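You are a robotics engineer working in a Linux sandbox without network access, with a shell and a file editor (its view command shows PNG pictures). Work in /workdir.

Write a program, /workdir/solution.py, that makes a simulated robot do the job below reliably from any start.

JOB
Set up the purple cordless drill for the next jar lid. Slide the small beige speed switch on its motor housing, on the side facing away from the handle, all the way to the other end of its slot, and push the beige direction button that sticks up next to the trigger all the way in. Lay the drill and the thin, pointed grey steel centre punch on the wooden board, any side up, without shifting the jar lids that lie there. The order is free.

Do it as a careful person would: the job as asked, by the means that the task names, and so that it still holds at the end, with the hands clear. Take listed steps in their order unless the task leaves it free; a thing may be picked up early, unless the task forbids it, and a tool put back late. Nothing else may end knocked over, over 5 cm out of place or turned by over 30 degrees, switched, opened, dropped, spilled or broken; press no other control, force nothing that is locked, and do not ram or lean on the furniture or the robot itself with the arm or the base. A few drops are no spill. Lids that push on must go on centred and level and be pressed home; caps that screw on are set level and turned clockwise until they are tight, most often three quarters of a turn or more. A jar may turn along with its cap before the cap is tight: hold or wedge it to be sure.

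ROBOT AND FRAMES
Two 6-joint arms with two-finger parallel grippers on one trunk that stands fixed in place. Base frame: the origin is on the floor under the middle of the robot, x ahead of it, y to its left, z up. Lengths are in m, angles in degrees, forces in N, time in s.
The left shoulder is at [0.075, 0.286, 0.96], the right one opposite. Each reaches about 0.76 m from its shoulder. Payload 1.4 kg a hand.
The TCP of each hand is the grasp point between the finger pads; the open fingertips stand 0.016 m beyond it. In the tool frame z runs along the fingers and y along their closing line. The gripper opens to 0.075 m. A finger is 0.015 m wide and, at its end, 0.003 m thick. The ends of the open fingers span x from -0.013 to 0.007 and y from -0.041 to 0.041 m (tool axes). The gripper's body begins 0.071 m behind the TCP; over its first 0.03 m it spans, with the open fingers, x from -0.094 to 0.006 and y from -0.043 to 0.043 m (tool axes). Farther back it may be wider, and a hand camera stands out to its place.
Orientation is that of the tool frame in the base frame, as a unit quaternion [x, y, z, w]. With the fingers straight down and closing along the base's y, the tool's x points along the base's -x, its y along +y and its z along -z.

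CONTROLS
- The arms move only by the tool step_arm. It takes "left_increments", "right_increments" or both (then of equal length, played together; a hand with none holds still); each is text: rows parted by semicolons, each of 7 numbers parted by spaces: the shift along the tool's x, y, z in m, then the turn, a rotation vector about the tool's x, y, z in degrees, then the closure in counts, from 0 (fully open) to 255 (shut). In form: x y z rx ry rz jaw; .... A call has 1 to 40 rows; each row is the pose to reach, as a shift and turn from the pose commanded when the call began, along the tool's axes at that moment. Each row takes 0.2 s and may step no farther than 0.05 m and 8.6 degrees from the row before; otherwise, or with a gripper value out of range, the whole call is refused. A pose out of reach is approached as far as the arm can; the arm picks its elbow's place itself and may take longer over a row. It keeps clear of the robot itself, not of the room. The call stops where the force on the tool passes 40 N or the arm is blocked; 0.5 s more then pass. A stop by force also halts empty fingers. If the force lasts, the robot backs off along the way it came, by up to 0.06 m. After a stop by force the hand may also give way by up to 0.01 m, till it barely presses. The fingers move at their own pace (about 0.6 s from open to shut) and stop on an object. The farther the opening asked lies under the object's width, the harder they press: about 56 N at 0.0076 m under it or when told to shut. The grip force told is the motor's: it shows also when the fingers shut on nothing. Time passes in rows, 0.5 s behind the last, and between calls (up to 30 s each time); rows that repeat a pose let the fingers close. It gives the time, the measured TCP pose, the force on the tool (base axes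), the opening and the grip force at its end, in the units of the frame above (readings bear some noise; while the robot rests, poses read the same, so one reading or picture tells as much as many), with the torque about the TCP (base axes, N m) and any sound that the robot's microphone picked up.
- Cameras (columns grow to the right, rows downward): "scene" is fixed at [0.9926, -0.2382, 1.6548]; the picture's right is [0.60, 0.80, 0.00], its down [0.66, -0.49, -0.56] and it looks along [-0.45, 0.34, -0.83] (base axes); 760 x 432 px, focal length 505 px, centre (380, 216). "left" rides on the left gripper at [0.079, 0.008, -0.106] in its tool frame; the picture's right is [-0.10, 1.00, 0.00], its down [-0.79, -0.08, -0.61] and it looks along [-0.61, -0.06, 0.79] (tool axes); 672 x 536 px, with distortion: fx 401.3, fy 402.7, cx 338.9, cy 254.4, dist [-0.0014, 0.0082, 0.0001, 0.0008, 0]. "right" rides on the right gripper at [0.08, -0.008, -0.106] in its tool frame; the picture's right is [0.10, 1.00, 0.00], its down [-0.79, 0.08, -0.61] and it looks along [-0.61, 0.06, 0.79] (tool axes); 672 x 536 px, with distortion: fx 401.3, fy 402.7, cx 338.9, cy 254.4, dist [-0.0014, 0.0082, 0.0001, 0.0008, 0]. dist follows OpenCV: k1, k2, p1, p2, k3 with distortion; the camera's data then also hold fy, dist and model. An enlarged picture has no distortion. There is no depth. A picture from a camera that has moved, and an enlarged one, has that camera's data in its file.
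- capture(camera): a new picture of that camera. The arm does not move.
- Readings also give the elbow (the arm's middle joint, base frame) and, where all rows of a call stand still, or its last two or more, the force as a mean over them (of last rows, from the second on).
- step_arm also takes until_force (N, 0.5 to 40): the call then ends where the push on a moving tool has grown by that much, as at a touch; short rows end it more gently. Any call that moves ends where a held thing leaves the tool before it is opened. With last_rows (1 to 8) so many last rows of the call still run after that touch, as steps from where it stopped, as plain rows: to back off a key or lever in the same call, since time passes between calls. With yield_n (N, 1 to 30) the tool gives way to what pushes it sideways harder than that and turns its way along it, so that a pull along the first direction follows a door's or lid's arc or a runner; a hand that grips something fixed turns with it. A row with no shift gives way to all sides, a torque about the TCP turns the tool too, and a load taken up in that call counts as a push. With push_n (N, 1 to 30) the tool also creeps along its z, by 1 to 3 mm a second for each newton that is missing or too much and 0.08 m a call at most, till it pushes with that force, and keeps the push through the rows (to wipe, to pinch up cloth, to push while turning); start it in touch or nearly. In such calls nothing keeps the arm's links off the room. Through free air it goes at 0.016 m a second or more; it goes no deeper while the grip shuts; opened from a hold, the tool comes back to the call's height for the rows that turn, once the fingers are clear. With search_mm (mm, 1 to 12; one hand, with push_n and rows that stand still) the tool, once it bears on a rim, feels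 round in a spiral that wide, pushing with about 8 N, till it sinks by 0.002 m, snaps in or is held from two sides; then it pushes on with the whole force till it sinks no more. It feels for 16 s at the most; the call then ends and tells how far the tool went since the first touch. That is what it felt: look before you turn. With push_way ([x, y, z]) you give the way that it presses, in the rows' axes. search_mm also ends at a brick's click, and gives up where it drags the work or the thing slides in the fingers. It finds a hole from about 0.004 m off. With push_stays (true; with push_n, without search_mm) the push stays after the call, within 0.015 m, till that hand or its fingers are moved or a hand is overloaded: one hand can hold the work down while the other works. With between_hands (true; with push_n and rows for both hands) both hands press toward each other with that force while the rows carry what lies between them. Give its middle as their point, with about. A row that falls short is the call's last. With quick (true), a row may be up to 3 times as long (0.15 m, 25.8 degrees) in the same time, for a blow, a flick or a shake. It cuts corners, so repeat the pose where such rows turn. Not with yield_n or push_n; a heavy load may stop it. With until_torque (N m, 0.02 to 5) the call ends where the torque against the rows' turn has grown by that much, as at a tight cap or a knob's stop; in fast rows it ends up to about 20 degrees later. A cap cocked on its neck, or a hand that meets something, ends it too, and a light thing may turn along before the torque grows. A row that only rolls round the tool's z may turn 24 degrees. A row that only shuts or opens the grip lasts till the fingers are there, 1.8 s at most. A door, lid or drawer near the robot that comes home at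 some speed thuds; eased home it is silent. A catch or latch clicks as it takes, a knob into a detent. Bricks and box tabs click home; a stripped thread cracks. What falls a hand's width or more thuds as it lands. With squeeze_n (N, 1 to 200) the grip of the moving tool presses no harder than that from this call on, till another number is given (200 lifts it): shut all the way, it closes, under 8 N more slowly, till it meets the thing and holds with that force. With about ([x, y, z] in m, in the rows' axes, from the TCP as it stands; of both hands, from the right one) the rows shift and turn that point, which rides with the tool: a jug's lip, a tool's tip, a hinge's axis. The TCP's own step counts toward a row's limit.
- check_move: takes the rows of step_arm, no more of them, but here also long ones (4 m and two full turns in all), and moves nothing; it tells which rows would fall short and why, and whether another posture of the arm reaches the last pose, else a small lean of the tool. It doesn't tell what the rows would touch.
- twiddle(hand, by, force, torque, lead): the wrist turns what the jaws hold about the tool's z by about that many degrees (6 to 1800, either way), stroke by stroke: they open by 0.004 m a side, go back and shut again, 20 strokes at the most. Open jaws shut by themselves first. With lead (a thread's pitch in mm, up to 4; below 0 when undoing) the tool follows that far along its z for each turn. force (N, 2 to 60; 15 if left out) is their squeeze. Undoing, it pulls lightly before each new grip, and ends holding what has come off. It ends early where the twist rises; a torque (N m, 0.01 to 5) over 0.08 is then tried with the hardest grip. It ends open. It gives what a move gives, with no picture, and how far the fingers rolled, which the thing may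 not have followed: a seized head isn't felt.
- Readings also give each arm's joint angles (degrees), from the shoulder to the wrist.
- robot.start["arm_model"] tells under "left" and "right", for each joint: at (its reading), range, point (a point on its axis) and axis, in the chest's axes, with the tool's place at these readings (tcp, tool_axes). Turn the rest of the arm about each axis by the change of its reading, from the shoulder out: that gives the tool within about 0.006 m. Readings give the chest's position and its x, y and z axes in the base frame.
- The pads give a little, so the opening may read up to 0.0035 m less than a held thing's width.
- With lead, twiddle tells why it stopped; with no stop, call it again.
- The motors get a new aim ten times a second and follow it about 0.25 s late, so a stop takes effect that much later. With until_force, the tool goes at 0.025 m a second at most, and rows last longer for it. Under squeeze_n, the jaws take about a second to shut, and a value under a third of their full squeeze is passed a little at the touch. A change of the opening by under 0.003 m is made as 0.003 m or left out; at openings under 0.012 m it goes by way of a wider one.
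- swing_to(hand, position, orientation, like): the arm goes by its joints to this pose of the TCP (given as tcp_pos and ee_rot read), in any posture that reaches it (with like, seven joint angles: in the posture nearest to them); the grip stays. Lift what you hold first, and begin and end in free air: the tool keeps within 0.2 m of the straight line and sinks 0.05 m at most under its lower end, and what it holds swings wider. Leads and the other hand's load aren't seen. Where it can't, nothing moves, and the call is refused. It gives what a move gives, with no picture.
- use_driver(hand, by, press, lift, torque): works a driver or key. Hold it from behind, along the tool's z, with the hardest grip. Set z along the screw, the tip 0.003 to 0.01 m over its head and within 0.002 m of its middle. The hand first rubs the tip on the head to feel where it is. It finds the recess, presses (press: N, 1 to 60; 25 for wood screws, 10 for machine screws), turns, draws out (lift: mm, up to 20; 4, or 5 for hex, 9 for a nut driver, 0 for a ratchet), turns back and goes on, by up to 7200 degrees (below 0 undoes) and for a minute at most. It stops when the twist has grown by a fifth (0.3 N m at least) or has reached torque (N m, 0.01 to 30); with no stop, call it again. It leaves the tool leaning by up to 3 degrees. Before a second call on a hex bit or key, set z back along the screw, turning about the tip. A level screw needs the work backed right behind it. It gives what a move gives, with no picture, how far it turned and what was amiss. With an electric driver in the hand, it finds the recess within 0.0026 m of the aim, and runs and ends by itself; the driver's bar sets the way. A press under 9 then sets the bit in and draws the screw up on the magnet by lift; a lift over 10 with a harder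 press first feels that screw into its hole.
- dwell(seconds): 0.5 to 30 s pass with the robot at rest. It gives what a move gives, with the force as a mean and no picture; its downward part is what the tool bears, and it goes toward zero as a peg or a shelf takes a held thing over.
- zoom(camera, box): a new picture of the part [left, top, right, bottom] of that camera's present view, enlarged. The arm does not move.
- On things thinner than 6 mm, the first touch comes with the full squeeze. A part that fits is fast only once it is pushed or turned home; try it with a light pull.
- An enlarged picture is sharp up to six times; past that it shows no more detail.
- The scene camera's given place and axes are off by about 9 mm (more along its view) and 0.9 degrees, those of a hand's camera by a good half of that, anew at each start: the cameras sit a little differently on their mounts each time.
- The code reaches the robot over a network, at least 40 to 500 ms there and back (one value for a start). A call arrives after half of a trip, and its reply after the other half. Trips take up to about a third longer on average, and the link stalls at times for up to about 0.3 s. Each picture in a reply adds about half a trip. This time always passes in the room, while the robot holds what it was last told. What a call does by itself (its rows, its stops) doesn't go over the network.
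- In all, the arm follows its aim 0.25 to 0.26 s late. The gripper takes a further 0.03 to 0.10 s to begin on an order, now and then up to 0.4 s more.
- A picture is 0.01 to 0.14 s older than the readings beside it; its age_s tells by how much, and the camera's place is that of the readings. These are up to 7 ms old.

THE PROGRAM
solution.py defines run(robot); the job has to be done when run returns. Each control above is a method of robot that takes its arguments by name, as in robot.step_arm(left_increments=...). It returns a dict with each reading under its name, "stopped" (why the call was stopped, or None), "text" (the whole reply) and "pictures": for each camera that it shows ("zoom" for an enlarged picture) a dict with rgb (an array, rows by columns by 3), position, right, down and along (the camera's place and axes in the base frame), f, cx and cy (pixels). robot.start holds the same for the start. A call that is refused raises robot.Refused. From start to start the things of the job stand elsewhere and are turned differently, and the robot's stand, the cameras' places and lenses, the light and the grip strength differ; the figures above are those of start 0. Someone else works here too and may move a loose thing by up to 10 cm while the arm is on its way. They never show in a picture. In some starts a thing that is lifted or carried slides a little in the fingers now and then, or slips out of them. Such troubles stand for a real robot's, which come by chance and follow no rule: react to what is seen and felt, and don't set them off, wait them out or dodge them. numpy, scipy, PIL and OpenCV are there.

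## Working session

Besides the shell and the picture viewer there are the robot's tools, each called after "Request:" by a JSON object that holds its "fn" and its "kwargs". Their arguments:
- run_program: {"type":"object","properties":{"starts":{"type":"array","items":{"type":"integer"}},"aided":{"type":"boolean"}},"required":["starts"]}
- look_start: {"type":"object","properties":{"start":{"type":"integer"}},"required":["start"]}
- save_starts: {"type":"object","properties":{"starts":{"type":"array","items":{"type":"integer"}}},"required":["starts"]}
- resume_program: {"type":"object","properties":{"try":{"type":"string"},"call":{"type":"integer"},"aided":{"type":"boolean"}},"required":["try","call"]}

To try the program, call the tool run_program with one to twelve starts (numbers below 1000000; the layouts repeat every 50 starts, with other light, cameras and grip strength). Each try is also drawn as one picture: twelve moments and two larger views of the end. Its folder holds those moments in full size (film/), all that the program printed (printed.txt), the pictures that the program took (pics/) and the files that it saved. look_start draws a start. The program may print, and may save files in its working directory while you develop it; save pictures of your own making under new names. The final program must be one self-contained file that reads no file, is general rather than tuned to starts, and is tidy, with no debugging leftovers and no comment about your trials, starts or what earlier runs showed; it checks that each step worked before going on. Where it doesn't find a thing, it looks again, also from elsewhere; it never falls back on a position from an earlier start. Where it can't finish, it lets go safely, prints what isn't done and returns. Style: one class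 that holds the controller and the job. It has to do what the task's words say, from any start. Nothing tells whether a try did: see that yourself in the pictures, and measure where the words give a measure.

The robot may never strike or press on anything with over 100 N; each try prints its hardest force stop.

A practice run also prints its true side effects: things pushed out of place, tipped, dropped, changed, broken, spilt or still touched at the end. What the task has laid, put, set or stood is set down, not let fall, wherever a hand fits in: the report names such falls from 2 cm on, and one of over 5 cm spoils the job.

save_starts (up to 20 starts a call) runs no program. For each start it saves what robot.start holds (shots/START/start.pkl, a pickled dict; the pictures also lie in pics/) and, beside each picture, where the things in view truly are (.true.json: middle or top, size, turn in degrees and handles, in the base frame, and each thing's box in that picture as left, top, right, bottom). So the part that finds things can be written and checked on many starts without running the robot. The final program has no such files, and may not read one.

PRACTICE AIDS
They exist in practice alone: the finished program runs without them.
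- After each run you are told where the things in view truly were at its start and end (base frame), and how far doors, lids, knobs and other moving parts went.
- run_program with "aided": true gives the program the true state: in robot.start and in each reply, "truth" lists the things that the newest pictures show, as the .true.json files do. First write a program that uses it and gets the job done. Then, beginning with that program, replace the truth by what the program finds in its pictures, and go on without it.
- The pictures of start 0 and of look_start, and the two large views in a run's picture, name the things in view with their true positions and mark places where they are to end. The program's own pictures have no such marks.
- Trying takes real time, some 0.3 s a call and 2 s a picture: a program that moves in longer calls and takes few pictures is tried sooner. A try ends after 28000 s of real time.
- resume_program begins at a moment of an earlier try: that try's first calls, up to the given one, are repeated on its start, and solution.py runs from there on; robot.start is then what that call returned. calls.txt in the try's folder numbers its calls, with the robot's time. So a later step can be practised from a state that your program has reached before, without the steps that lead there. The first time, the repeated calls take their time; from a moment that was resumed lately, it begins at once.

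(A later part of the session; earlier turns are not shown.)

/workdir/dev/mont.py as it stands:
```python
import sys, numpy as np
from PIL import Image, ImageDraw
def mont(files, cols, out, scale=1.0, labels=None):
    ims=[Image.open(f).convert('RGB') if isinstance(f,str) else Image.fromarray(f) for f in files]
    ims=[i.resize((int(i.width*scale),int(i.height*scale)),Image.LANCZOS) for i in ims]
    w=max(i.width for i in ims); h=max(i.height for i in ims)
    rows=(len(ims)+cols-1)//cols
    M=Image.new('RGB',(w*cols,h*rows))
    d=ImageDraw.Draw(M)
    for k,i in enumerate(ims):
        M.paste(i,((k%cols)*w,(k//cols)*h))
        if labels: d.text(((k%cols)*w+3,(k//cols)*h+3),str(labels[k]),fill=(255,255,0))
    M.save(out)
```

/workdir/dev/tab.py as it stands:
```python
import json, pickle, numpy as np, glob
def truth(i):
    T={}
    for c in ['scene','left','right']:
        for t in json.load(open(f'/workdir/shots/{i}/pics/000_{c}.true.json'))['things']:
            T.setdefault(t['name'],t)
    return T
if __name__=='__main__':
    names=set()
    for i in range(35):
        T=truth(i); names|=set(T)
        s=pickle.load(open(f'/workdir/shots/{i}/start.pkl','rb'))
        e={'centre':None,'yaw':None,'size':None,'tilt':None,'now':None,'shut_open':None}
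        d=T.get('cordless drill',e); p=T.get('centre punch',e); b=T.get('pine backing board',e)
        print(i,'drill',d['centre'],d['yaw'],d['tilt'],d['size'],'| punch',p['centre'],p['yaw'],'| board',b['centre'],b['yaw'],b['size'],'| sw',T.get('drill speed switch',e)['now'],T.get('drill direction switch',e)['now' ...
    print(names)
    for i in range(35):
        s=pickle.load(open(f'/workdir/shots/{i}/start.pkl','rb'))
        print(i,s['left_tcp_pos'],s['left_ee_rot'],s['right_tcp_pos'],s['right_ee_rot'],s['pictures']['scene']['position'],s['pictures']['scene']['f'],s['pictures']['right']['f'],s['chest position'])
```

```bash
cd /workdir/dev/src; cat f_plan.py; cat ../t18.py ../lib.py
```

```text
# ---------------------------------------------------------------------------------- ways to handle them

STANDOFF = 0.1  # a hand lines up this far back along its fingers
FINGERTIP = np.array([0.0, 0.0, 0.016])
HANDLE_YAW = 78.0


def make_grip(point, heading, pinch, tilts, costs, hanging, side=0.0):
    """A way to hold a thing: the fingers' pinch lies on its point.

    The thing can pivot about the closing line, so it may be taken and set down at any of the tilts.
    In the air it hangs as if it had been taken at the tilt called hanging.
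    """
    return SimpleNamespace(point=np.array(point), heading=heading, pinch=np.array(pinch), side=side,
                           tilts=np.array(tilts, float), costs=np.array(costs, float), hanging=hanging)


def tool_of(grip, stance):
    """The tool's pose for a stance: the pinch's x, y and z, the heading and the tilt."""
    x, y, z, heading, tilt = np.moveaxis(np.asarray(stance), -1, 0)
    return shift(x, y, z) @ pointing(heading, tilt, grip.side) @ shift(*-grip.pinch)


def stance_of(grip, pose, tilt):
    return np.r_[apply(pose, grip.point), yaw_of(pose) + grip.heading, tilt]


def tool_on(grip, tilt):
    """The tool's pose in the frame of the thing that it grips."""
    return tool_of(grip, stance_of(grip, identity(), tilt))


def on_handle(along):
    return apply(flat(-0.0035, 0.0007, 0, HANDLE_YAW), [along, 0, 0])


def pressing_tools():
    """Poses of the shut fingers on top of the direction button, in the drill's frame, and their costs."""
    heading, tilt = combinations(np.arange(0, 360, 45), (0, 10, 20))
    aim = shift(0.0064, 0.0278 - 0.0016 * np.abs(np.sin(np.radians(heading))), 0.0257)
    return aim @ pointing(heading, tilt) @ shift(-0.0002 * tilt, 0, -FINGERTIP[2]), tilt / 15


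def sliding_tools(way):
    """Poses in the drill's frame with the fingers' sloped edge on the housing, to push the switch that way along x."""
    swing, lean = combinations((0, -15, 15), (0, -15, 15))
    aim = shift(0.0097 - 0.0235 * way, 0.0885, 0)
    return aim @ pointing(swing - 90, 40, lean) @ shift(0.0123, 0, -0.0082), (np.abs(swing) + np.abs(lean)) / 12


DRILL_THING = SimpleNamespace(
    name="drill", parts=DRILL, half_height=DRILL_HALF_HEIGHT, weight=10.5, mass_centre=np.array([0.015, 0.01, 0]),
    opening=FULL_OPENING, held_width=(0.034, 0.048), middle=np.zeros(3), droop=10.0, check_lift=0.0,
    feet=np.array([(-40, 60, 0), (35, 60, 0), (-40, -102, 0), (28, -102, 0)]) / 1000,
    balls=np.array([(-40, 60, 0, 31), (0, 60, 0, 33), (40, 60, 0, 30), (85, 60, 0, 19), (0, 5, 0, 26), (-12, -40, 0, 25),
                    (-24, -100, 0, 34), (12, -100, 0, 34)] + [(x, 60, 0, 8) for x in range(115, 210, 15)]) / 1000,
    grips=[make_grip(on_handle(-0.032), HANDLE_YAW - 180, (-0.006, 0, 0.001), (0, 10, 20, 30, 38, 45, 50),
                     (0, 0, 0.3, 0.8, 1.5, 2.5, 4), hanging=-8),
           make_grip(on_handle(-0.023), HANDLE_YAW, (-0.005, 0, 0.002), (20, 28, 35, 42), (1.2, 0.5, 0, 0.3), hanging=52)])
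PUNCH_THING = SimpleNamespace(
    name="punch", parts=PUNCH, half_height=PUNCH_HALF_HEIGHT, weight=0.5, mass_centre=np.zeros(3),
    opening=0.036, held_width=(0.005, 0.016), middle=np.array([0.017, 0, 0]), droop=0.0, check_lift=0.014,
    feet=np.array([(-34, 0, 0), (60, 0, 0)]) / 1000,
    balls=np.array([(x, 0, 0, 7) for x in range(-28, 65, 15)]) / 1000,
    grips=[make_grip((0.003, 0, -PUNCH_HALF_HEIGHT), heading, FINGERTIP + (0.006 * np.sign(tilt), 0, 0), [tilt],
                     [abs(tilt) / 25 + (side / 12)**2], tilt, side)
           for heading, tilt, side in zip(*combinations((0, 180), (-22, -10, 0, 15, 30), (0, -12, 12, -24, 24)))])

# ----------------------------------------------------------------------------------------------- planning

HOPELESS = 60.0  # the cost from which a plan isn't tried
CARRY_COST = 3.0


def risk(slack, scale):
    """The cost of having only so much room to spare."""
    return 3 * np.exp(np.minimum(-slack / scale, 3)) + 15 * (slack < 0)


def prism(area, top, bottom=0.0, pad=0.0):
    return SimpleNamespace(distance=distance_to(area), top=top, bottom=bottom, pad=pad)


def discs(centres, radius):
    return np.any([length(MAP - np.asarray(centre)[:2]) < radius for centre in centres] + [MAP[..., 0] > np.inf], 0)


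def footprint(parts, pose):
    return area_under(*(apply(pose, part.corners) for part in parts))


def obstacles_in(scene):
    """Everything that a hand or a carried thing could hit, as named upright prisms."""
    drill, punch = scene.poses["drill"], scene.poses["punch"]
    return {"table": prism(np.ones(MAP.shape[:2], bool), TABLE_TOP),
            "clutter": prism(scene.clutter, TABLE_TOP + 0.022),
            "board": prism(footprint(BOARD, scene.board), BOARD_TOP),
            "lids": prism(discs(scene.lids, LID_RADIUS), BOARD_TOP + LID_HEIGHT, pad=0.008),
            "platform": prism(area_under(PLATFORM.corners), PLATFORM.corners[:, 2].max(), pad=0.012,
                              bottom=PLATFORM.corners[:, 2].min()),
            "posts": prism(discs([arm_base(hand) for hand in HANDS] + [MAST.corners.mean(0)], 0.055), 2.0, BOARD_TOP),
            "drill": prism(footprint([part for part in DRILL if part is not BIT], drill), drill[2, 3] + DRILL_HALF_HEIGHT),
            "drill bit": prism(footprint([BIT], drill), drill[2, 3] + 0.004),
            "punch": prism(footprint(PUNCH, punch), punch[2, 3] + PUNCH_HALF_HEIGHT)}


def all_but(scene, thing):
    return [obstacle for name, obstacle in scene.obstacles.items() if not name.startswith(thing.name)]


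def above(obstacles, level):
    return [obstacle for obstacle in obstacles if obstacle.top > level + 0.002]


def clearance(obstacles, balls, from_above=False):
    """The least gap between sets of balls and obstacles, in space or as seen from above."""
    cells, z = cells_of(balls), balls[..., 2]
    gap = np.full(z.shape, np.inf)
    for obstacle in obstacles:
        rise = 0 if from_above else np.maximum(np.maximum(z - obstacle.top, obstacle.bottom - z), 0)
        gap = np.minimum(gap, np.hypot(obstacle.distance[cells], rise) - obstacle.pad)
    return (gap - balls[..., 3]).min(-1)


def reach_risk(hand, tools):
    joints, stretch = solve_joints(hand, tools)
    room = np.minimum(joints - JOINT_LOW, JOINT_HIGH - joints).min(-1)
    return risk(stretch - 0.002, 0.008) + risk(room - 1, 5) + HOPELESS * ((stretch < 0) | (room < 0))


def approach_risk(scene, hand, tools, opening, obstacles, lift=0.0):
    """The cost of bringing a hand to poses along its fingers. Poses where it has failed cost more."""
    back = tools @ shift(z=-STANDOFF)
    total = np.maximum(reach_risk(hand, tools), reach_risk(hand, back))
    open_ = total < HOPELESS
    balls = hand_balls(opening)
    stages = (shift(z=lift) @ tools[open_], tools[open_] @ shift(z=-STANDOFF / 2), back[open_])
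    total[open_] += risk(np.min([clearance(obstacles, moved_balls(stage, balls)) for stage in stages], 0), 0.01)
    for failed in scene.failures[hand]:
        apart = length(spot(tools) - spot(failed)) / 0.05 + length(tools[..., :3, 2] - failed[:3, 2]) / 0.3
        total += 4 * np.exp(-apart - length(tools[..., :3, 0] - failed[:3, 0]))
    return total


def grip_risks(scene, thing, hand, grip, poses):
    """The cost of gripping a thing at each of its poses, with each tilt."""
    tools = poses[..., None, :, :] @ np.array([tool_on(grip, tilt) for tilt in grip.tilts])
    return grip.costs + approach_risk(scene, hand, tools, thing.opening, all_but(scene, thing), thing.check_lift)


def level_under(thing, poses):
    return np.where(poses[..., 2, 3] - thing.half_height > TABLE_TOP + BOARD_THICKNESS / 2, BOARD_TOP, TABLE_TOP)


def goal_margin(scene, thing, poses):
    """How well inside the middle of the board, toward its end without lids, a thing lies."""
    lids = np.sign(sum(apply(inverse(scene.board), lid)[0] for lid in scene.lids))
    local = apply(inverse(scene.board) @ poses, thing.middle)[..., :2] + (0.05 * lids, 0)
    margin = ((0.13, 0.11) - np.abs(local)).min(-1)
    return np.where(level_under(thing, poses) == BOARD_TOP, margin, -1.0)


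def resting_places(scene, thing, level, reserved=()):
    """Poses in which a thing can lie on the table or the board, and what each costs."""
    if level == BOARD_TOP:
        x, y, yaw = combinations(np.arange(-0.18, 0.181, 0.012), np.arange(-0.108, 0.109, 0.012), np.arange(0, 360, 10))
        poses = scene.board @ flat(x, y, thing.half_height, yaw)
    else:
        x, y, yaw = combinations(np.arange(0.24, 0.68, 0.02), np.arange(-0.4, 0.41, 0.02), np.arange(0, 360, 12))
        poses = flat(x, y, level + thing.half_height, yaw)
    support = scene.support[level][cells_of(apply(poses, thing.feet))].min(-1)
    poses, support = poses[support > 0], support[support > 0]
    gap = clearance(above(all_but(scene, thing), level) + list(reserved), moved_balls(poses, thing.balls), True)
    costs = risk(support, 0.012) + risk(gap - 0.006, 0.012)
    return poses[costs < 10], costs[costs < 10]


def goal_places(scene, thing, reserved=()):
    poses, costs = resting_places(scene, thing, BOARD_TOP, reserved)
    costs = costs + risk(goal_margin(scene, thing, poses) - 0.012, 0.01)
    return poses[costs < 12], costs[costs < 12]


def hanging_poses(thing, grip, tools):
    """How a thing hangs in the fingers at these tool poses: level across, and with its front end drooping."""
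    pivot = flat(*grip.point, HANDLE_YAW)
    droop = pivot @ turn(X, [0.0, thing.droop]) @ inverse(pivot)
    return (tools @ inverse(tool_on(grip, grip.hanging)))[..., None, :, :] @ droop


def plan_route(scene, thing, hand, grip, first, last):
    """The lowest safe way to carry a thing from one stance to another: its cost and four stances."""
    first, last = first.copy(), last.copy()
    for stance in (first, last):
        bearing = np.degrees(np.arctan2(*(stance[:2] - arm_base(hand)[:2])[::-1]))
        stance[3] = bearing + (stance[3] - bearing + 180) % 360 - 180
    lift, lead, swing = combinations(np.arange(0.03, 0.15, 0.012), (0, 0.15, 0.3), (0, 0.5, 1))
    risen = first + lead[:, None] * (last - first)
    risen[:, 4] += swing * (grip.tilts[np.abs(grip.tilts - grip.hanging).argmin()] - risen[:, 4])
    over = np.tile(last, (len(lift), 1))
    risen[:, 2] = over[:, 2] = max(first[2], last[2]) + lift
    corners = np.stack(np.broadcast_arrays(first, risen, over, last), 1)
    levels = [stance[2] - grip.point[2] - thing.half_height for stance in (first, last)]
    obstacles = all_but(scene, thing)
    legs = ((np.linspace(0.25, 0.75, 3), above(obstacles, levels[0] + 0.004), 0.008),
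            (np.linspace(0, 1, 11), obstacles, 0.012), (np.array([0.5]), above(obstacles, levels[1] + 0.004), 0.008))
    total = 12 * lift + 3 * lead + 0.2 * swing
    reach = np.zeros(len(lift))
    for leg, (shares, near, scale) in enumerate(legs):
        tools = tool_of(grip, corners[:, leg, None] + shares[:, None] * np.diff(corners, axis=1)[:, leg, None])
        load = moved_balls(hanging_poses(thing, grip, tools), thing.balls)
        gap = np.minimum(clearance(near, load).min(-1), clearance(near, moved_balls(tools, hand_balls(thing.held_width[1]))))
        over_lids = clearance([scene.obstacles["lids"]], load, True).min((1, 2)) < 0
        total = total + risk(gap.min(1), scale) + 0.1 * thing.weight * over_lids
        reach = np.maximum(reach, reach_risk(hand, tools).max(1))
    total = total + reach
    return total.min(), corners[total.argmin()]


def carry_options(scene, thing, start, goals):
    """For each hand and grip that can take a thing at start: the cost of setting it down at each goal."""
    options = []
    for hand in HANDS:
        for grip in thing.grips:
            taking = grip_risks(scene, thing, hand, grip, start)
            if taking.min() < HOPELESS:
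                options.append(SimpleNamespace(thing=thing, hand=hand, grip=grip, start=start, cost=taking.min(),
                                               take_tilt=grip.tilts[taking.argmin()]))
    options = sorted(options, key=lambda option: option.cost)[:16]
    for option in options:
        setting = grip_risks(scene, thing, option.hand, option.grip, goals)
        option.costs, option.set_tilts = CARRY_COST + option.cost + setting.min(-1), option.grip.tilts[setting.argmin(-1)]
    return options


def with_route(scene, option, goals, index):
    """The whole carry of an option to one of its goals."""
    grip, tilt = option.grip, option.set_tilts[index]
    cost, route = plan_route(scene, option.thing, option.hand, grip, stance_of(grip, option.start, option.take_tilt),
                             stance_of(grip, goals[index], tilt))
    return SimpleNamespace(thing=option.thing, hand=option.hand, grip=grip, start=option.start, goal=goals[index],
                           take_tilt=option.take_tilt, route=route, cost=option.costs[index] + cost)


def best_carry(scene, thing, start, goals, goal_costs, tries):
    """The best carry of a thing to any of the goals, with the goal's cost counted in; None if there is none."""
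    ranked = [(option.costs[index] + goal_costs[index], option, index) for option in carry_options(scene, thing, start, goals)
              for index in np.argsort(option.costs + goal_costs)[:3 * tries:3]]
    best = None
    for least, option, index in sorted(ranked, key=lambda item: item[0])[:2 * tries]:
        if least < (HOPELESS if best is None else best.cost):
            carry = with_route(scene, option, goals, index)
            carry.cost += goal_costs[index]
            if carry.cost < (HOPELESS if best is None else best.cost):
                best = carry
    return best


def press_risks(scene, hand, drills):
    tools, costs = pressing_tools()
    return costs + approach_risk(scene, hand, drills[..., None, :, :] @ tools, 0.0, all_but(scene, DRILL_THING))


def slide_risks(scene, hand, drills, way):
    tools, costs = sliding_tools(way)
    return costs + np.maximum(*(approach_risk(scene, hand, drills[..., None, :, :] @ shift(x=way * past) @ tools, 0.0,
                                              all_but(scene, DRILL_THING)) for past in (0.0, 0.04)))


def hold_risks(scene, hand, drills):
    return grip_risks(scene, DRILL_THING, hand, DRILL_THING.grips[1], drills)


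def plan_press(scene, drill):
    costs = np.array([press_risks(scene, hand, drill) for hand in HANDS])
    hand, index = np.unravel_index(costs.argmin(), costs.shape)
    return SimpleNamespace(hand=HANDS[hand], tool=pressing_tools()[0][index], cost=costs.min())


def plan_slide(scene, drill, way):
    """Which hand holds the drill down, and how, while the other slides the switch."""
    plans = []
    grip = DRILL_THING.grips[1]
    holds, slides = np.array([tool_on(grip, tilt) for tilt in grip.tilts]), sliding_tools(way)[0]
    for hand in HANDS:
        holder = arm_balls(OTHER[hand], drill @ holds, DRILL_THING.held_width[1])[:, None]
        gap = np.minimum(*(ball_gap(holder, arm_balls(hand, drill @ slides @ shift(z=-back), 0.0)) for back in (0, STANDOFF)))
        costs = hold_risks(scene, OTHER[hand], drill)[:, None] + slide_risks(scene, hand, drill, way) + risk(gap - 0.015, 0.015)
        hold, slide = np.unravel_index(costs.argmin(), costs.shape)
        plans.append(SimpleNamespace(hand=hand, hold_tilt=grip.tilts[hold], index=slide, tool=slides[slide], cost=costs.min()))
    return min(plans, key=lambda plan: plan.cost)


def plan_drill(scene, press, slide_way):
    """Where to work on the drill and where to leave it.

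    The plan's first is the carry to the work spot and its last the carry from there to the board;
    either is None if it isn't needed. press and slide_way tell what work is left.
    """
    thing, start = DRILL_THING, scene.poses["drill"]
    goals, goal_costs = goal_places(scene, thing)
    table, table_costs = resting_places(scene, thing, TABLE_TOP)
    board, board_costs = resting_places(scene, thing, BOARD_TOP)
    spots = np.concatenate([start[None], table, board[::3]])
    options = carry_options(scene, thing, start, spots)
    arriving = np.min([option.costs for option in options] + [np.full(len(spots), np.inf)], 0)
    resting = np.r_[0, table_costs, board_costs[::3]]
    costs = np.r_[0, arriving[1:]] + resting
    staying = np.where(goal_margin(scene, thing, spots) > 0.008, risk(goal_margin(scene, thing, spots), 0.008), np.inf)

    def add(more):
        open_ = np.flatnonzero(costs < HOPELESS / 2)
        costs[costs >= HOPELESS / 2] = np.inf
        costs[open_] += more(open_)

    def leaving(index):
        ways = [CARRY_COST + grip_risks(scene, thing, hand, grip, spots[index]).min(-1)
                + (grip_risks(scene, thing, hand, grip, goals).min(-1) + goal_costs).min(initial=np.inf)
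                for hand in HANDS for grip in thing.grips]
        return np.minimum(np.min(ways, 0), staying[index])

    if slide_way:
        add(lambda index: np.minimum(*(hold_risks(scene, OTHER[hand], spots[index]).min(-1)
                                       + slide_risks(scene, hand, spots[index], slide_way).min(-1) for hand in HANDS)))
    if press:
        add(lambda index: np.minimum(*(press_risks(scene, hand, spots[index]).min(-1) for hand in HANDS)))
    add(leaving)

    best = SimpleNamespace(cost=2 * HOPELESS)
    for index in [0] + spread_out(spots, costs, 10):
        plan = SimpleNamespace(spot=spots[index], first=None, last=None, cost=resting[index])
        if costs[index] >= best.cost:
            continue
        if index:
            plan.first = min((with_route(scene, option, spots, index) for option in options), key=lambda carry: carry.cost)
            plan.cost += plan.first.cost
        plan.cost += plan_slide(scene, plan.spot, slide_way).cost if slide_way else 0
        plan.cost += plan_press(scene, plan.spot).cost if press else 0
        last = best_carry(scene, thing, plan.spot, goals, goal_costs, 3)
        if last is not None and last.cost < staying[index]:
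            plan.last = last
        plan.cost += plan.last.cost if plan.last else staying[index]
        best = min(best, plan, key=lambda plan: plan.cost)
    if best.cost >= 2 * HOPELESS:
        raise RuntimeError("found no way to handle the drill")
    return best


def spread_out(poses, costs, count):
    """The indices of the cheapest poses that differ from one another."""
    costs, chosen = costs.copy(), []
    while len(chosen) < count and np.isfinite(costs.min()):
        chosen.append(costs.argmin())
        costs[length((poses - poses[chosen[-1]])[:, :3] @ [0.15, 0, 0, 1]) + length(spot(poses - poses[chosen[-1]])) < 0.06] = np.inf
    return chosen


def plan_punch(scene, drill_plan):
    """The carry of the punch to a place on the board that the drill and the hands on it won't need."""
    needed = [drill_plan.spot] + ([drill_plan.last.goal] if drill_plan.last else [])
    area = np.any([footprint(DRILL, pose) | discs(apply(pose, [on_handle(-0.03), (0.02, 0.09, 0)]), 0.04)
                   for pose in needed if level_under(DRILL_THING, pose) == BOARD_TOP], 0)
    goals, costs = goal_places(scene, PUNCH_THING, [prism(area, BOARD_TOP, pad=0.006)])
    cheapest = np.argsort(costs)[:1500]
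    carry = best_carry(scene, PUNCH_THING, scene.poses["punch"], goals[cheapest], costs[cheapest], 4)
    if carry is None:
        raise RuntimeError("found no way to carry the punch")
    return carry


from t14 import *
def mkscene(i):
    T=truth(i); b=T['pine backing board']; B=flat(*b['centre'][:2],BOARD_TOP,b['yaw']); D=tpose(T['cordless drill']); D[2,3]=0.793
    P=tpose(T['centre punch'])@shift(x=0.017)@turn(Z,180)
    sq=abs(T['cordless drill']['yaw']-90)<1
    # table from the drill: edge 0.155 beyond its centre on the switch side
    local=(MAP-spot(D)[:2])@D[:2,:2]; table=local[...,1]<0.155
    m=[t for n,t in T.items() if n=='chalk marker']; clutter=np.zeros_like(table)
    for n,t in T.items():
        if ('marker' in n or 'sticker' in n) and 'size' in t:
            h=np.array(t['size'][:2])/2; clutter|=discs([t['centre']],h.max())
    sc=SimpleNamespace(board=B,lids=list(apply(B,[[.065,-.041,0],[.157,.063,0]])),poses={'drill':D,'punch':P},clutter=clutter,failures={h:[] for h in HANDS})
    sc.support={TABLE_TOP:distance_to(~table)-0.03,BOARD_TOP:edge_margin(B,map_points(BOARD_TOP))-0.008}
    sc.obstacles=obstacles_in(sc); sc.table=table
    return sc
def pic(sc,plan,pc):
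    im=np.full(MAP.shape[:2]+(3,),60,np.uint8); im[sc.table]=220; im[sc.clutter]=(255,120,120); im[footprint(BOARD,sc.board)]=(170,120,60); im[discs(sc.lids,LID_RADIUS)]=255; im[area_under(PLATFORM.corners)]=0
    im[footprint(DRILL,sc.poses['drill'])]=(150,150,150); im[footprint(PUNCH,sc.poses['punch'])]=0
    if plan:
        im[footprint(DRILL,plan.spot)]=(0,120,255)
        if plan.last: im[footprint(DRILL,plan.last.goal)]=(130,0,200)
    if pc: im[footprint(PUNCH,pc.goal)]=(0,200,0)
    return np.ascontiguousarray(im[40:280,60:340][::-1,::-1])
def desc(c): return '-' if c is None else f"{c.hand[0]}G{int(c.grip.heading)} t{c.take_tilt:.0f}>{c.route[3,4]:.0f} s{c.grip.side:.0f} up{1000*(c.route[2,2]-c.route[3,2]):.0f} c{c.cost:.1f}"
if __name__=='__main__':
  for i in map(int,sys.argv[1:]):
    sc=mkscene(i); t0=time.time(); keep=sc.obstacles.pop('punch'); plan=pc=None
    try:
        plan=plan_drill(sc,True,-1); t1=time.time(); sc.obstacles['punch']=keep
        sl=plan_slide(sc,plan.spot,-1); pr=plan_press(sc,plan.spot)
        print(i,f'{plan.cost:.1f}','|',desc(plan.first),'| W',spot(plan.spot).round(2),round(yaw_of(plan.spot)),f'| sl {sl.hand[0]}{sl.index} {sl.cost:.1f} pr {pr.cost:.1f} |',desc(plan.last),end=' ')
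        pc=plan_punch(sc,plan); print('| P',desc(pc),f'| {t1-t0:.0f}s {time.time()-t1:.0f}s',flush=True)
    except RuntimeError as e: print(i,e,flush=True)
    cv2.imwrite(f'/tmp/plan{i}.png',pic(sc,plan,pc)[...,::-1])
import glob,pickle,json,time,os
for _f in sorted(glob.glob('/workdir/dev/src/[a-y]_*.py')): exec(compile(open(_f).read(),_f,'exec'))
np.set_printoptions(precision=3,suppress=True,linewidth=170)
from mont import mont
from tab import truth
def shot(i): return pickle.load(open(f'/workdir/shots/{i}/start.pkl','rb'))
def tpose(t,key='centre'): return flat(*t[key],t['yaw'])
def draw(view,items,scale=1,g=0.7):
    im=(255*(view.rgb/255.)**g).astype(np.uint8); im[view.hidden>0]=im[view.hidden>0]//2+np.array([60,0,0],np.uint8)
    im=cv2.resize(im,None,fx=scale,fy=scale,interpolation=cv2.INTER_CUBIC)
    for parts,pose in items:
        P=contour(view,parts,pose,3*pixel_size(view,spot(pose))/scale*1.3,'table')[0]
        for u in (project(view,P)+.5)*scale-.5: cv2.circle(im,(int(round(u[0])),int(round(u[1]))),0 if scale<2 else 1,(0,255,0),-1)
    return im
```

```bash
cd /workdir/dev; cat base.py lab.py t14.py; cat mk.sh; sed -n 1,200p model.py | head -80
```

```text
import numpy as np, pickle, cv2
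from scipy.spatial.transform import Rotation as Rot
np.set_printoptions(precision=4,suppress=True,linewidth=160)
def rot(axis,deg): return Rot.from_rotvec(np.asarray(axis,float)*np.radians(deg)).as_matrix()
X,Y,Z=np.eye(3)
DOWN=np.diag([-1.,1.,-1.])
def tool(heading,tilt,roll=0,side=0):
    """fingers lean by tilt from straight down toward heading; roll about the fingers"""
    return rot(Z,heading)@rot(Y,-tilt)@rot(X,side)@DOWN@rot(Z,roll)
BASE={'left':np.array([0.06,0.3,0.96]),'right':np.array([0.06,-0.3,0.96])}
def ik(hand,p,R):
    W=p-0.0439*R[:,0]-0.1663*R[:,2]-BASE[hand]
    h=np.arctan2(W[1],W[0]); r=np.hypot(W[0],W[1])-0.02
    L=rot(Z,-np.degrees(h))@R; z=L[:,2]
    yaw=np.degrees(np.arcsin(np.clip(z[1],-1,1))); pitch=np.arctan2(-z[2],z[0])
    a=r-0.074*np.cos(pitch); b=W[2]+0.074*np.sin(pitch)
    d=np.hypot(a,b); l1,l2=0.264,0.2522
    c=(d*d-l1*l1-l2*l2)/(2*l1*l2)
    if abs(c)>1: return None
    e=np.arccos(c); q2=np.degrees(np.arctan2(a,b)-np.arctan2(l2*np.sin(e),l1+l2*np.cos(e)))
    q3=np.degrees(e)+13.76; q4=np.degrees(pitch)-(q2+q3-90)
    M=rot(Z,-yaw)@rot(Y,-np.degrees(pitch))@L
    roll=np.degrees(np.arctan2(M[1,0],-M[2,0]))
    return np.array([np.degrees(h),q2,q3,q4,yaw,roll,d])
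def ok(q): return q is not None and abs(q[3])<87 and abs(q[4])<87 and abs(q[5])<117 and q[2]<174 and q[1]<117
class Ctl:
    def __init__(s,robot):
        s.r=robot; s.last=robot.start; s.jaw={'left':0,'right':0}; s.n=0; s.log=[]
    def pose(s,h):
        return np.array(s.last[h+'_tcp_pos']),Rot.from_quat(s.last[h+'_ee_rot']).as_matrix()
    def keep(s,o,tag):
        s.last=o if 'left_tcp_pos' in o else s.last
        s.log.append((tag,o)); return o
    def save(s,name='log.pkl'):
        pickle.dump([(t,dict(o)) for t,o in s.log],open(name,'wb'))
    def show(s,h,tag=''):
        o=s.last
        print(tag,'t',o['t'],h,o[h+'_tcp_pos'],'F',o[h+'_force'],'M',o[h+'_moment'],'w',o[h+'_width'],o[h+'_grip_force'],'q',o[h+'_joint angles'],o.get('stopped'),list(o.get('pictures',{})))
    def swing(s,h,p,R):
        o=s.r.swing_to(hand=h,position=[float(v) for v in p],orientation=[float(v) for v in Rot.from_matrix(R).as_quat()])
        return s.keep(o,'swing')
    def rows(s,h,dp,dr,jaw=None,step=0.03,astep=6,hold=0,**kw):
        if jaw is not None: s.jaw[h]=jaw
        n=int(max(1,np.ceil(np.linalg.norm(dp)/step),np.ceil(np.linalg.norm(dr)/astep)))
        fr=[(i+1)/n for i in range(n)]+[1]*hold
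        txt=';'.join(' '.join(f'{v:.5f}' for v in np.r_[np.array(dp)*f,np.array(dr)*f])+f' {int(s.jaw[h])}' for f in fr)
        return s.keep(s.r.step_arm(**{h+'_increments':txt},**kw),'step')
    def goto(s,h,p,R=None,**kw):
        p0,R0=s.pose(h)
        dr=np.zeros(3) if R is None else np.degrees(Rot.from_matrix(R0.T@R).as_rotvec())
        return s.rows(h,R0.T@(np.array(p)-p0),dr,**kw)
    def cap(s,cam,tag='cap'): return s.keep(s.r.capture(camera=cam),tag)
    def zoom(s,cam,box,tag='zoom'): return s.keep(s.r.zoom(camera=cam,box=[int(round(b)) for b in box]),tag)
def proj(pic,P):
    d=np.asarray(P)-pic['position']; z=d@pic['along']
    return np.stack([pic['cx']+pic['f']*(d@pic['right'])/z,pic['cy']+pic.get('fy',pic['f'])*(d@pic['down'])/z],-1)
def truthof(o):
    return {t['name']:t for t in o.get('truth',[])}
def tips():
    pts=[(4.6,0,15.7),(-6.1,0,16),(5.5,0.8,16),(5.5,2.7,15.5),(-6.1,2.7,16),(6,0,-12),(6,7.15,-12),(-28.4,0,-12),(-28.4,7.15,-12)]
    return [Solid([(x,s*(y+37.5),z) for x,y,z in pts],'black',floor=-0.009) for s in (-1,1)]
def search2(v,M,T):
    P,N,E,own=contour(M,T.inv()(v.eye),0.002,TINT['table']); P,N=T(P),N@T.R.T
    g=np.arange(-13,14)*0.001; S=np.stack(np.meshgrid(g,g,np.arange(-10,11)*0.002),-1).reshape(-1,3)@v.A
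    F=v.feat(1.5)[...,0]; uv=v.project(P[None]+S[:,None]); d=v.project(P+0.001*N)-v.project(P)
    sc=np.clip(sample(F,uv+d)-sample(F,uv-d),-0.3,0.6).mean(1)
    return Pose(T.p+S[sc.argmax()],T.R)
def err(a,b):
    e=a.inv()@b; return np.round(e.p*1000,1),np.round(np.degrees(Rot.from_matrix(e.R).as_rotvec()),1)
class Lab(Ctl):
    def __init__(s,robot):
        super().__init__(robot); s.mount={'left':np.zeros(3),'right':np.zeros(3)}; s.M=drill(PAR); s.k=0; s.log.append(('start',robot.start))
    def T(s,h): return toolpose(s.last,h)
    def view(s,h,pic,mask=True):
        T=s.T(h); v=View(pic,-T.R@s.mount[h])
        if mask: mask_hand(v,T,s.last[h+'_width'],0.015)
        return v
    def calib(s,h):
        s.mount[h]=np.zeros(3); v=s.view(h,s.cap(h)['pictures'][h],False); T=s.T(h); M=tips(); info={}
        p,q,_=fit(v,M,search2(v,M,T),spans=(2,1.5,1,0.7,0.7),step=0.0007,stiff=(0.01,0.01,0.01,1e-5,1e-5,1e-5),info=info)
        s.mount[h]=(T.inv()@p).p; print('mount',h,s.mount[h]*1000,q,np.median(info['st']))
    def look(s,h,D,wide=False,pic=None):
        v=s.view(h,pic or s.cap(h)['pictures'][h]); info={}
        if wide: D=search(v,s.M,[Pose(D.p+[0,0,dz],rot(Z,a)@D.R) for a in (-6,0,6) for dz in (-0.01,0,0.01)],0.03,0.004)[0][1]
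        p,q,se=fit(v,s.M,D,spans=(6,5,4,3,2,1.5,1,1),info=info)
        cv2.imwrite(f'ov{s.k:02d}.png',overlay(v,info)[...,::-1]); s.k+=1
        print('look',s.k-1,h,p.p,round(p.yaw,1),'change',*err(D,p),'q',round(q,2),round(se,2),'tool in drill',(p.inv()@s.T(h)).p*1000); return p
    def servo(s,h,G,n=3,tol=0.0008,**kw):
        for i in range(n):
            s.goto(h,G.p,G.R,**kw); e=s.T(h).p-G.p; print('  servo',np.round(e*1000,1),err(G,s.T(h))[1],s.last[h+'_force'],s.last['stopped'],'REACH' if 'out of reach' in s.last['text'] else '')
            if np.linalg.norm(e)<tol: break
    def shift(s,h,d,**kw):
        return s.rows(h,s.T(h).R.T@np.asarray(d,float),np.zeros(3),**kw)
    def tr(s):
        T=truthof(s.cap('scene','scene'))
        print('TRUTH',[(k[6:],T[k].get('now',T[k].get('yaw')),T[k]['centre'],T[k].get('tilt'),T[k].get('foot_top_z')) for k in ('cordless drill','drill speed switch','drill direction switch','drill trigger') if k in T])
def at(tip,R,point=(0,0,0.016)): return Pose(np.array(tip)-R@np.array(point),R)
def edge_pose(x,tilt,gap,along=0.012):
    """tool pose in the drill frame with the sloped finger edge `gap` off the housing"""
    R=tool(-90,tilt); n=R@unit(np.array([-28,0,22.3])); e=unit(np.array([-22.3,0,-28]))
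    return at(np.array([x,0.0605,0])-n*(0.0283+gap),R,np.array([-0.0061,0,0.016])+along*e)
def brief(o): return [(k[6:12],v.get('now',v.get('yaw')),v['centre']) for k,v in truthof(o).items() if k in ('cordless drill','drill speed switch','drill direction switch','drill trigger')]
from lib import *
import sys
def sview(s):
    pic=s['pictures']['scene']
    def mk(C):
        v=make_view(pic,C)
        for h in HANDS: hide_balls(v,arm_balls(h,make_pose(s[h+'_tcp_pos'],Rotation.from_quat(s[h+'_ee_rot'])),0.075))
        return v
    v=mk(camera_correction(mk(identity())))
    for p in (PLATFORM,MAST): hide(v,p.corners,3)
    return v
def wrap(a,m=360): return (a+m/2)%m-m/2
if __name__=='__main__':
  for i in map(int,sys.argv[1:]):
    s=shot(i); T=truth(i); v=sview(s); t0=time.time()
    B=find_board(v); t1=time.time(); D=find_drill(v,B); t2=time.time()
    out=[i]
    b=T['pine backing board']
    out+=['B',None if B is None else (round(1000*length(spot(B)[:2]-b['centre'][:2])),round(wrap(yaw_of(B)-b['yaw'],180)))]
    d=T.get('cordless drill')
    out+=['D',None if D is None else (round(1000*length(spot(D)-d['centre'])),round(wrap(yaw_of(D)-d['yaw'])))]
    if D is not None:
        for p in DRILL: hide(v,apply(D,p.corners),3)
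    if B is not None:
        L=apply(flat(*b['centre'][:2],0.793,b['yaw']),[[.065,-.041,0],[.157,.063,0]])
        out+=['L',[round(1000*length(L-l).min()) for l in find_lids(v,B)]]
    G=punch_guesses(v,B); p=T.get('centre punch')
    e=[round(1000*length(spot(g)-p['centre'])) for g in G] if p else []
    out+=['P',len(G),[(k,x) for k,x in enumerate(e) if x<50] if p else 'unseen',round(t1-t0,1),round(t2-t1,1),round(time.time()-t2,1)]
    print(*out,flush=True)
#!/bin/bash
cd /workdir/dev
(cat base.py vis.py; grep -v '^from vis' model.py; echo "PAR=$(python3 -c "import json;print({k:round(v,2) for k,v in json.load(open('par.json')).items()})")"; cat lab.py $1) > ../solution.py
from vis import *
PAR=dict(ya=60.5,xr=-68.5,rr=12,xr1=-65,rr1=20,xr2=-56,rr2=26,xc=-45,rc=28.5,xm=-10,rm=28.7,xm2=33,rm2=27.5,xf=50,rf=25,xg=66,rg=24,xg2=73,rg2=19.5,
 rk=17.5,xk=102,xk2=107,rk2=15.5,xn=119,rn=8,xb=212,rb=4,
 px0=-48,px1=45,pw=12.5,pz=33,pr=3,pz0=22,uz0=14,
 hy0=17,hy1=-20,hy2=-62,ha0=-20,ha1=-31,ha2=-40,hb0=17,hb1=14,hb2=10,hz=16,
 fx0=-44,fx1=9,fy=-66,fz=22,bx0=-48.5,bx1=35.5,by1=-90,by0=-120,bz=33,br=4,by00=-126,
 tx0=21,tx1=33,ty0=-1,ty1=23,tz=8,ux=6.4,uy=29,uw=6,uh=4,uz=26,sx=14.1,sw=8.5,sy=93,sz=7,ry=97,rw=2,rz=7)
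def drill(d,slide=0,push=0):
    g=type('P',(),d); ya=g.ya
    return [Solid(lathe([(g.xr,g.rr),(g.xr1,g.rr1),(g.xr2,g.rr2),(g.xc,g.rc)],ya),'black','cap'),
      Solid(lathe([(g.xc,g.rc),(g.xm,g.rm),(g.xm2,g.rm2),(g.xf,g.rf)],ya),'purple','motor'),
      Solid(lathe([(g.xf,g.rf),(g.xg,g.rg),(g.xg2,g.rg2)],ya),'grey','collar'),
      Solid(lathe([(g.xg2,g.rk),(g.xk,g.rk),(g.xk2,g.rk2)],ya,n=16),'black','chuck'),
      Solid(lathe([(g.xk2,g.rk2),(g.xn,g.rn)],ya,n=16),'steel','nose'),
      Solid(lathe([(g.xn,g.rb),(g.xb,g.rb)],ya,n=8),'black','bit'),
      Solid(block((g.px0,g.px1),(ya-g.pw,ya+g.pw),(g.pz0,g.pz),g.pr),'black','pad'),
      Solid(block((g.px0,g.px1),(ya-g.pw,ya+g.pw),(-g.pz,-g.pz0),g.pr),'black','pad2'),
      Solid(oval([(g.hy0,g.ha0,g.hb0,g.hz),(g.hy1,g.ha1,g.hb1,g.hz+1),(g.hy2,g.ha2,g.hb2,g.hz)]),'purple','handle'),
      Solid(oval([(g.hy0,g.ha0,g.hb0,g.hz),(40,-22,24,g.hz+1)]),'purple','neck'),
      Solid(block((g.fx0,g.fx1),(g.by1,g.fy),(-g.fz,g.fz),2),'purple','foot'),
      Solid(block((g.bx0,g.bx1),(g.by0-3,g.by1),(-g.bz,g.bz),g.br),'black','battery'),
      Solid(block((g.bx0-.5,g.bx1+.5),(g.by00,g.by0),(-g.bz-.3,g.bz+.3),2),'grey','sole'),
      Solid(block((g.tx0,g.tx1),(g.ty0,g.ty1),(-g.tz,g.tz),1.5),'beige','trigger'),
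      Solid(block((g.ux-g.uw,g.ux+g.uw),(g.uy-g.uh,g.uy+g.uh),(g.uz0,g.uz-push),1.5),'beige','button'),
      Solid(block((g.sx-slide-g.sw,g.sx-slide+g.sw),(86.5,g.sy),(-g.sz,g.sz),1),'beige','plate'),
      Solid(block((g.sx-slide-g.rw,g.sx-slide+g.rw),(88,g.ry),(-g.rz,g.rz),1),'beige','rib')]
def finger(side,half):
    pts=[(6,0,16),(-6,0,16),(6,2,16),(-6,2,16),(6,7.2,-12),(-31,7.2,-12),(-31,0,-12),(6,25,-55),(-70,25,-55),(6,26,-69),(-94,26,-69),(-94,0,-69),(6,0,-69),(-92,26,-55),(-92,0,-55)]
    return np.array([(x,side*(y+half*1000),z) for x,y,z in pts])/1000
def mask_hand(view,tool,width,grow=0.025):
    rail=np.array(block((-94,12),(-48,48),(-85,-67)))/1000
    for pts in (finger(1,width/2),finger(-1,width/2),rail):
        cv2.fillConvexPoly(view.blocked,cv2.convexHull(np.clip(view.project(tool(pts)),-2e4,2e4).astype(np.int32)),1)
    k=int(grow*view.f[0]); view.blocked=(cv2.distanceTransform(1-view.blocked,cv2.DIST_L2,3)<k).astype(np.uint8)
def overlay(view,info,scale=1):
    im=(255*(view.rgb/255.)**0.7).astype(np.uint8)
    im[view.blocked>0]//=2
    im=cv2.resize(im,None,fx=scale,fy=scale,interpolation=cv2.INTER_CUBIC)
    uv=(view.project(info['P'])+0.5)*scale-0.5
    for u,g,s in zip(uv,info['good'],info['seen']):
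        if s: cv2.circle(im,(int(round(u[0])),int(round(u[1]))),1,(0,255,0) if g else (255,0,0),-1)
    return im
def toolpose(o,h): return Pose(o[h+'_tcp_pos'],Rot.from_quat(o[h+'_ee_rot']).as_matrix())
```

```bash
cd /workdir/dev; (python3 t18.py $(seq 0 2 49) > /tmp/p_even.txt 2>&1 &) ; python3 t18.py $(seq 1 2 49) > /tmp/p_odd.txt 2>&1; sleep 15; cat /tmp/p_even.txt /tmp/p_odd.txt | sort -n
```

```text
0 20.8 | rG-102 t45>20 s0 up114 c11.2 | W [0.38 0.06 0.79] -144 | sl r3 2.4 pr 0.3 | lG78 t35>42 s0 up54 c6.6 | P lG0 t15>15 s0 up66 c10.0 | 2s 0s
1 17.8 | rG-102 t30>10 s0 up102 c7.7 | W [0.36 0.   0.79] -144 | sl r3 2.6 pr 0.2 | lG78 t35>35 s0 up102 c6.7 | P lG180 t-10>-10 s0 up42 c10.2 | 2s 0s
2 17.5 | rG-102 t38>10 s0 up102 c9.0 | W [ 0.42 -0.02  0.79] -168 | sl r0 1.3 pr 0.4 | lG78 t35>35 s0 up102 c6.7 | P lG0 t30>30 s0 up54 c8.2 | 2s 0s
3 21.4 | rG-102 t38>10 s0 up114 c9.7 | W [0.34 0.02 0.79] -144 | sl r3 2.8 pr 0.2 | lG78 t35>42 s0 up78 c7.7 | P lG180 t15>15 s0 up54 c8.1 | 1s 0s
4 found no way to handle the drill
5 17.6 | rG-102 t38>10 s0 up102 c9.0 | W [ 0.42 -0.02  0.79] -168 | sl r0 1.3 pr 0.4 | lG78 t35>35 s0 up102 c6.8 | P lG0 t0>0 s12 up30 c10.1 | 3s 0s
6 21.4 | rG-102 t45>45 s0 up90 c16.3 | W [0.5  0.08 0.83] -172 | sl r0 2.1 pr 1.4 | - | P lG0 t0>0 s0 up42 c8.0 | 1s 0s
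7 19.4 | rG-102 t45>20 s0 up114 c11.3 | W [0.4  0.04 0.79] -156 | sl r0 1.6 pr 0.5 | lG78 t35>35 s0 up66 c5.1 | P lG0 t30>30 s0 up42 c7.8 | 1s 0s
8 found no way to handle the drill
9 16.3 | rG-102 t30>10 s0 up102 c7.7 | W [0.36 0.   0.79] -144 | sl r3 2.6 pr 0.2 | lG78 t35>35 s0 up66 c5.1 | P lG0 t0>0 s0 up54 c6.2 | 2s 0s
10 17.9 | rG-102 t38>45 s0 up90 c14.2 | W [0.47 0.13 0.83] -178 | sl r0 1.7 pr 1.2 | - | P lG180 t0>0 s0 up42 c5.9 | 2s 0s
11 25.7 | rG-102 t30>0 s0 up102 c8.8 | W [0.32 0.   0.79] -132 | sl r3 4.9 pr 0.1 | lG78 t35>35 s0 up114 c7.9 | P lG0 t-10>-10 s0 up54 c7.1 | 0s 0s
12 19.2 | rG-102 t38>20 s0 up102 c10.5 | W [0.38 0.08 0.79] -156 | sl r0 1.3 pr 0.2 | lG78 t35>35 s0 up102 c6.8 | P lG180 t30>30 s0 up30 c10.2 | 2s 0s
13 18.2 | rG-102 t38>10 s0 up114 c8.5 | W [0.34 0.   0.79] -144 | sl r3 2.6 pr 0.2 | lG78 t35>35 s0 up54 c5.3 | P lG180 t0>0 s0 up42 c7.8 | 2s 0s
14 17.8 | rG-102 t30>10 s0 up102 c8.1 | W [ 0.42 -0.04  0.79] -168 | sl r0 1.3 pr 0.3 | lG78 t35>42 s0 up54 c7.6 | P lG0 t30>30 s0 up66 c8.1 | 2s 0s
15 17.7 | rG-102 t38>10 s0 up102 c9.0 | W [ 0.42 -0.02  0.79] -168 | sl r0 1.3 pr 0.4 | lG78 t35>35 s0 up102 c6.9 | P lG180 t-10>-10 s12 up30 c10.8 | 2s 0s
16 16.9 | rG-102 t30>10 s0 up102 c7.9 | W [0.38 0.02 0.79] -156 | sl r0 1.5 pr 0.4 | lG78 t35>35 s0 up102 c6.8 | P lG180 t0>0 s0 up42 c6.1 | 2s 0s
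17 16.7 | rG-102 t38>10 s0 up114 c8.5 | W [0.38 0.   0.79] -156 | sl r0 1.7 pr 0.3 | lG78 t35>35 s0 up66 c5.1 | P lG0 t15>15 s0 up30 c6.5 | 2s 0s
18 17.3 | rG-102 t38>10 s0 up114 c8.5 | W [0.34 0.02 0.79] -144 | sl r3 3.0 pr 0.2 | lG78 t35>35 s0 up54 c5.3 | P lG0 t15>15 s0 up42 c6.7 | 1s 0s
19 14.0 | rG-102 t0>0 s0 up66 c5.4 | W [ 0.3  -0.12  0.79] 24 | sl l3 2.4 pr 0.1 | rG78 t35>35 s0 up78 c5.7 | P rG180 t0>0 s24 up66 c16.2 | 2s 0s
20 20.7 | rG-102 t38>10 s0 up114 c8.8 | W [0.38 0.02 0.79] -156 | sl r0 1.5 pr 0.4 | lG78 t35>42 s0 up78 c9.8 | P lG0 t30>30 s0 up54 c11.1 | 2s 0s
21 15.3 | rG-102 t30>10 s0 up102 c7.9 | W [0.38 0.02 0.79] -156 | sl r0 1.5 pr 0.4 | lG78 t35>35 s0 up66 c5.1 | P lG0 t0>0 s0 up42 c5.7 | 2s 0s
22 20.5 | rG-102 t45>20 s0 up114 c11.3 | W [0.4  0.04 0.79] -156 | sl r0 1.5 pr 0.5 | lG78 t35>35 s0 up102 c6.7 | P lG180 t30>30 s0 up66 c8.0 | 2s 0s
23 found no way to handle the drill
24 19.2 | rG-102 t38>10 s0 up114 c8.7 | W [ 0.42 -0.06  0.79] -168 | sl r0 1.5 pr 0.2 | lG78 t35>35 s0 up102 c6.9 | P lG0 t15>15 s0 up42 c7.3 | 2s 0s
25 17.3 | rG-102 t30>10 s0 up90 c8.7 | W [ 0.46 -0.08  0.79] 180 | sl r0 1.3 pr 0.4 | lG78 t35>35 s0 up66 c5.7 | P lG0 t0>0 s0 up66 c9.2 | 2s 0s
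26 found no way to handle the drill
27 20.8 | rG-102 t45>20 s0 up114 c11.3 | W [0.4  0.04 0.79] -156 | sl r0 1.5 pr 0.5 | lG78 t35>35 s0 up90 c6.9 | P lG180 t30>30 s-12 up30 c11.3 | 2s 0s
28 22.5 | rG-102 t45>10 s0 up114 c10.9 | W [0.34 0.   0.79] -144 | sl r3 2.9 pr 0.2 | lG78 t35>35 s0 up90 c7.2 | P lG180 t30>30 s0 up54 c8.3 | 1s 0s
29 20.5 | rG-102 t45>20 s0 up114 c11.3 | W [0.4  0.04 0.79] -156 | sl r0 1.5 pr 0.5 | lG78 t35>35 s0 up102 c6.7 | P lG0 t30>30 s0 up66 c7.9 | 2s 0s
30 16.2 | rG-102 t38>10 s0 up114 c8.8 | W [0.38 0.02 0.79] -156 | sl r0 1.5 pr 0.4 | lG78 t35>35 s0 up66 c5.2 | P lG180 t30>30 s0 up30 c7.9 | 2s 0s
31 21.2 | rG-102 t38>10 s0 up114 c9.6 | W [0.34 0.02 0.79] -144 | sl r3 2.5 pr 0.2 | lG78 t35>42 s0 up66 c7.8 | P lG0 t-10>-10 s0 up66 c8.6 | 1s 0s
32 64.2 | rG-102 t45>38 s0 up102 c54.7 | W [ 0.53 -0.04  0.83] -172 | sl r1 4.5 pr 1.8 | - | P lG180 t0>0 s0 up54 c7.3 | 0s 0s
33 19.7 | rG-102 t30>10 s0 up102 c7.7 | W [ 0.36 -0.02  0.79] -144 | sl r3 2.9 pr 0.2 | lG78 t35>35 s0 up102 c6.8 | P lG0 t15>15 s0 up66 c7.1 | 1s 0s
34 found no way to handle the drill
35 found no way to handle the drill
36 17.3 | rG-102 t38>20 s0 up114 c8.8 | W [0.38 0.06 0.79] -156 | sl r0 1.3 pr 0.2 | lG78 t35>35 s0 up90 c6.7 | P lG180 t30>30 s0 up54 c8.0 | 2s 0s
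37 17.5 | rG-102 t38>10 s0 up102 c9.0 | W [ 0.42 -0.02  0.79] -168 | sl r0 1.3 pr 0.4 | lG78 t35>35 s0 up102 c6.7 | P lG180 t15>15 s0 up42 c6.9 | 2s 0s
38 26.7 | rG-102 t45>10 s0 up114 c11.3 | W [0.38 0.   0.79] -156 | sl r0 1.7 pr 0.3 | lG78 t35>42 s0 up54 c12.7 | P lG0 t30>30 s0 up30 c30.9 | 1s 0s
39 found no way to handle the drill
40 19.1 | rG-102 t45>20 s0 up114 c10.5 | W [0.38 0.06 0.79] -156 | sl r0 2.0 pr 0.2 | lG78 t35>35 s0 up102 c6.8 | P lG0 t-10>-10 s0 up42 c8.0 | 1s 0s
41 93.8 | rG-102 t45>30 s0 up114 c75.5 | W [0.3  0.16 0.79] -132 | sl r3 5.7 pr 0.1 | lG78 t28>42 s0 up78 c10.4 | P lG180 t30>30 s0 up66 c10.1 | 0s 0s
42 16.8 | rG-102 t38>10 s0 up114 c8.7 | W [0.34 0.06 0.79] -144 | sl r0 2.1 pr 0.1 | lG78 t35>35 s0 up54 c5.3 | P lG0 t-10>-10 s0 up42 c6.5 | 2s 0s
43 16.7 | rG-102 t38>10 s0 up114 c8.5 | W [0.36 0.02 0.79] -144 | sl r3 2.5 pr 0.4 | lG78 t35>35 s0 up66 c5.1 | P lG180 t-10>-10 s0 up42 c7.0 | 2s 0s
44 23.4 | rG-102 t45>20 s0 up114 c10.5 | W [0.38 0.06 0.79] -156 | sl r0 1.3 pr 0.2 | lG78 t35>42 s0 up66 c11.2 | P lG180 t30>30 s0 up42 c16.8 | 2s 0s
45 17.7 | rG-102 t45>10 s0 up114 c10.0 | W [0.38 0.   0.79] -156 | sl r0 1.7 pr 0.3 | lG78 t35>35 s0 up66 c5.1 | P lG0 t15>15 s0 up30 c7.1 | 1s 0s
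46 14.0 | rG-102 t30>38 s0 up90 c11.2 | W [0.42 0.13 0.83] -163 | sl r0 1.3 pr 0.8 | - | P lG180 t0>0 s0 up42 c5.8 | 2s 0s
47 20.1 | rG-102 t45>10 s0 up114 c10.9 | W [ 0.44 -0.06  0.79] -168 | sl r0 1.5 pr 0.3 | lG78 t35>42 s0 up54 c6.5 | P lG180 t30>30 s0 up30 c10.8 | 1s 0s
48 18.3 | rG-102 t38>20 s0 up114 c9.9 | W [0.38 0.06 0.79] -156 | sl r0 1.3 pr 0.2 | lG78 t35>35 s0 up66 c5.1 | P lG180 t0>0 s0 up42 c5.7 | 1s 0s
49 17.3 | rG-102 t38>20 s0 up114 c8.9 | W [0.42 0.02 0.79] 168 | sl r0 1.3 pr 0.8 | lG-102 t0>10 s0 up66 c5.7 | P lG180 t30>30 s0 up30 c8.0 | 2s 0s
```

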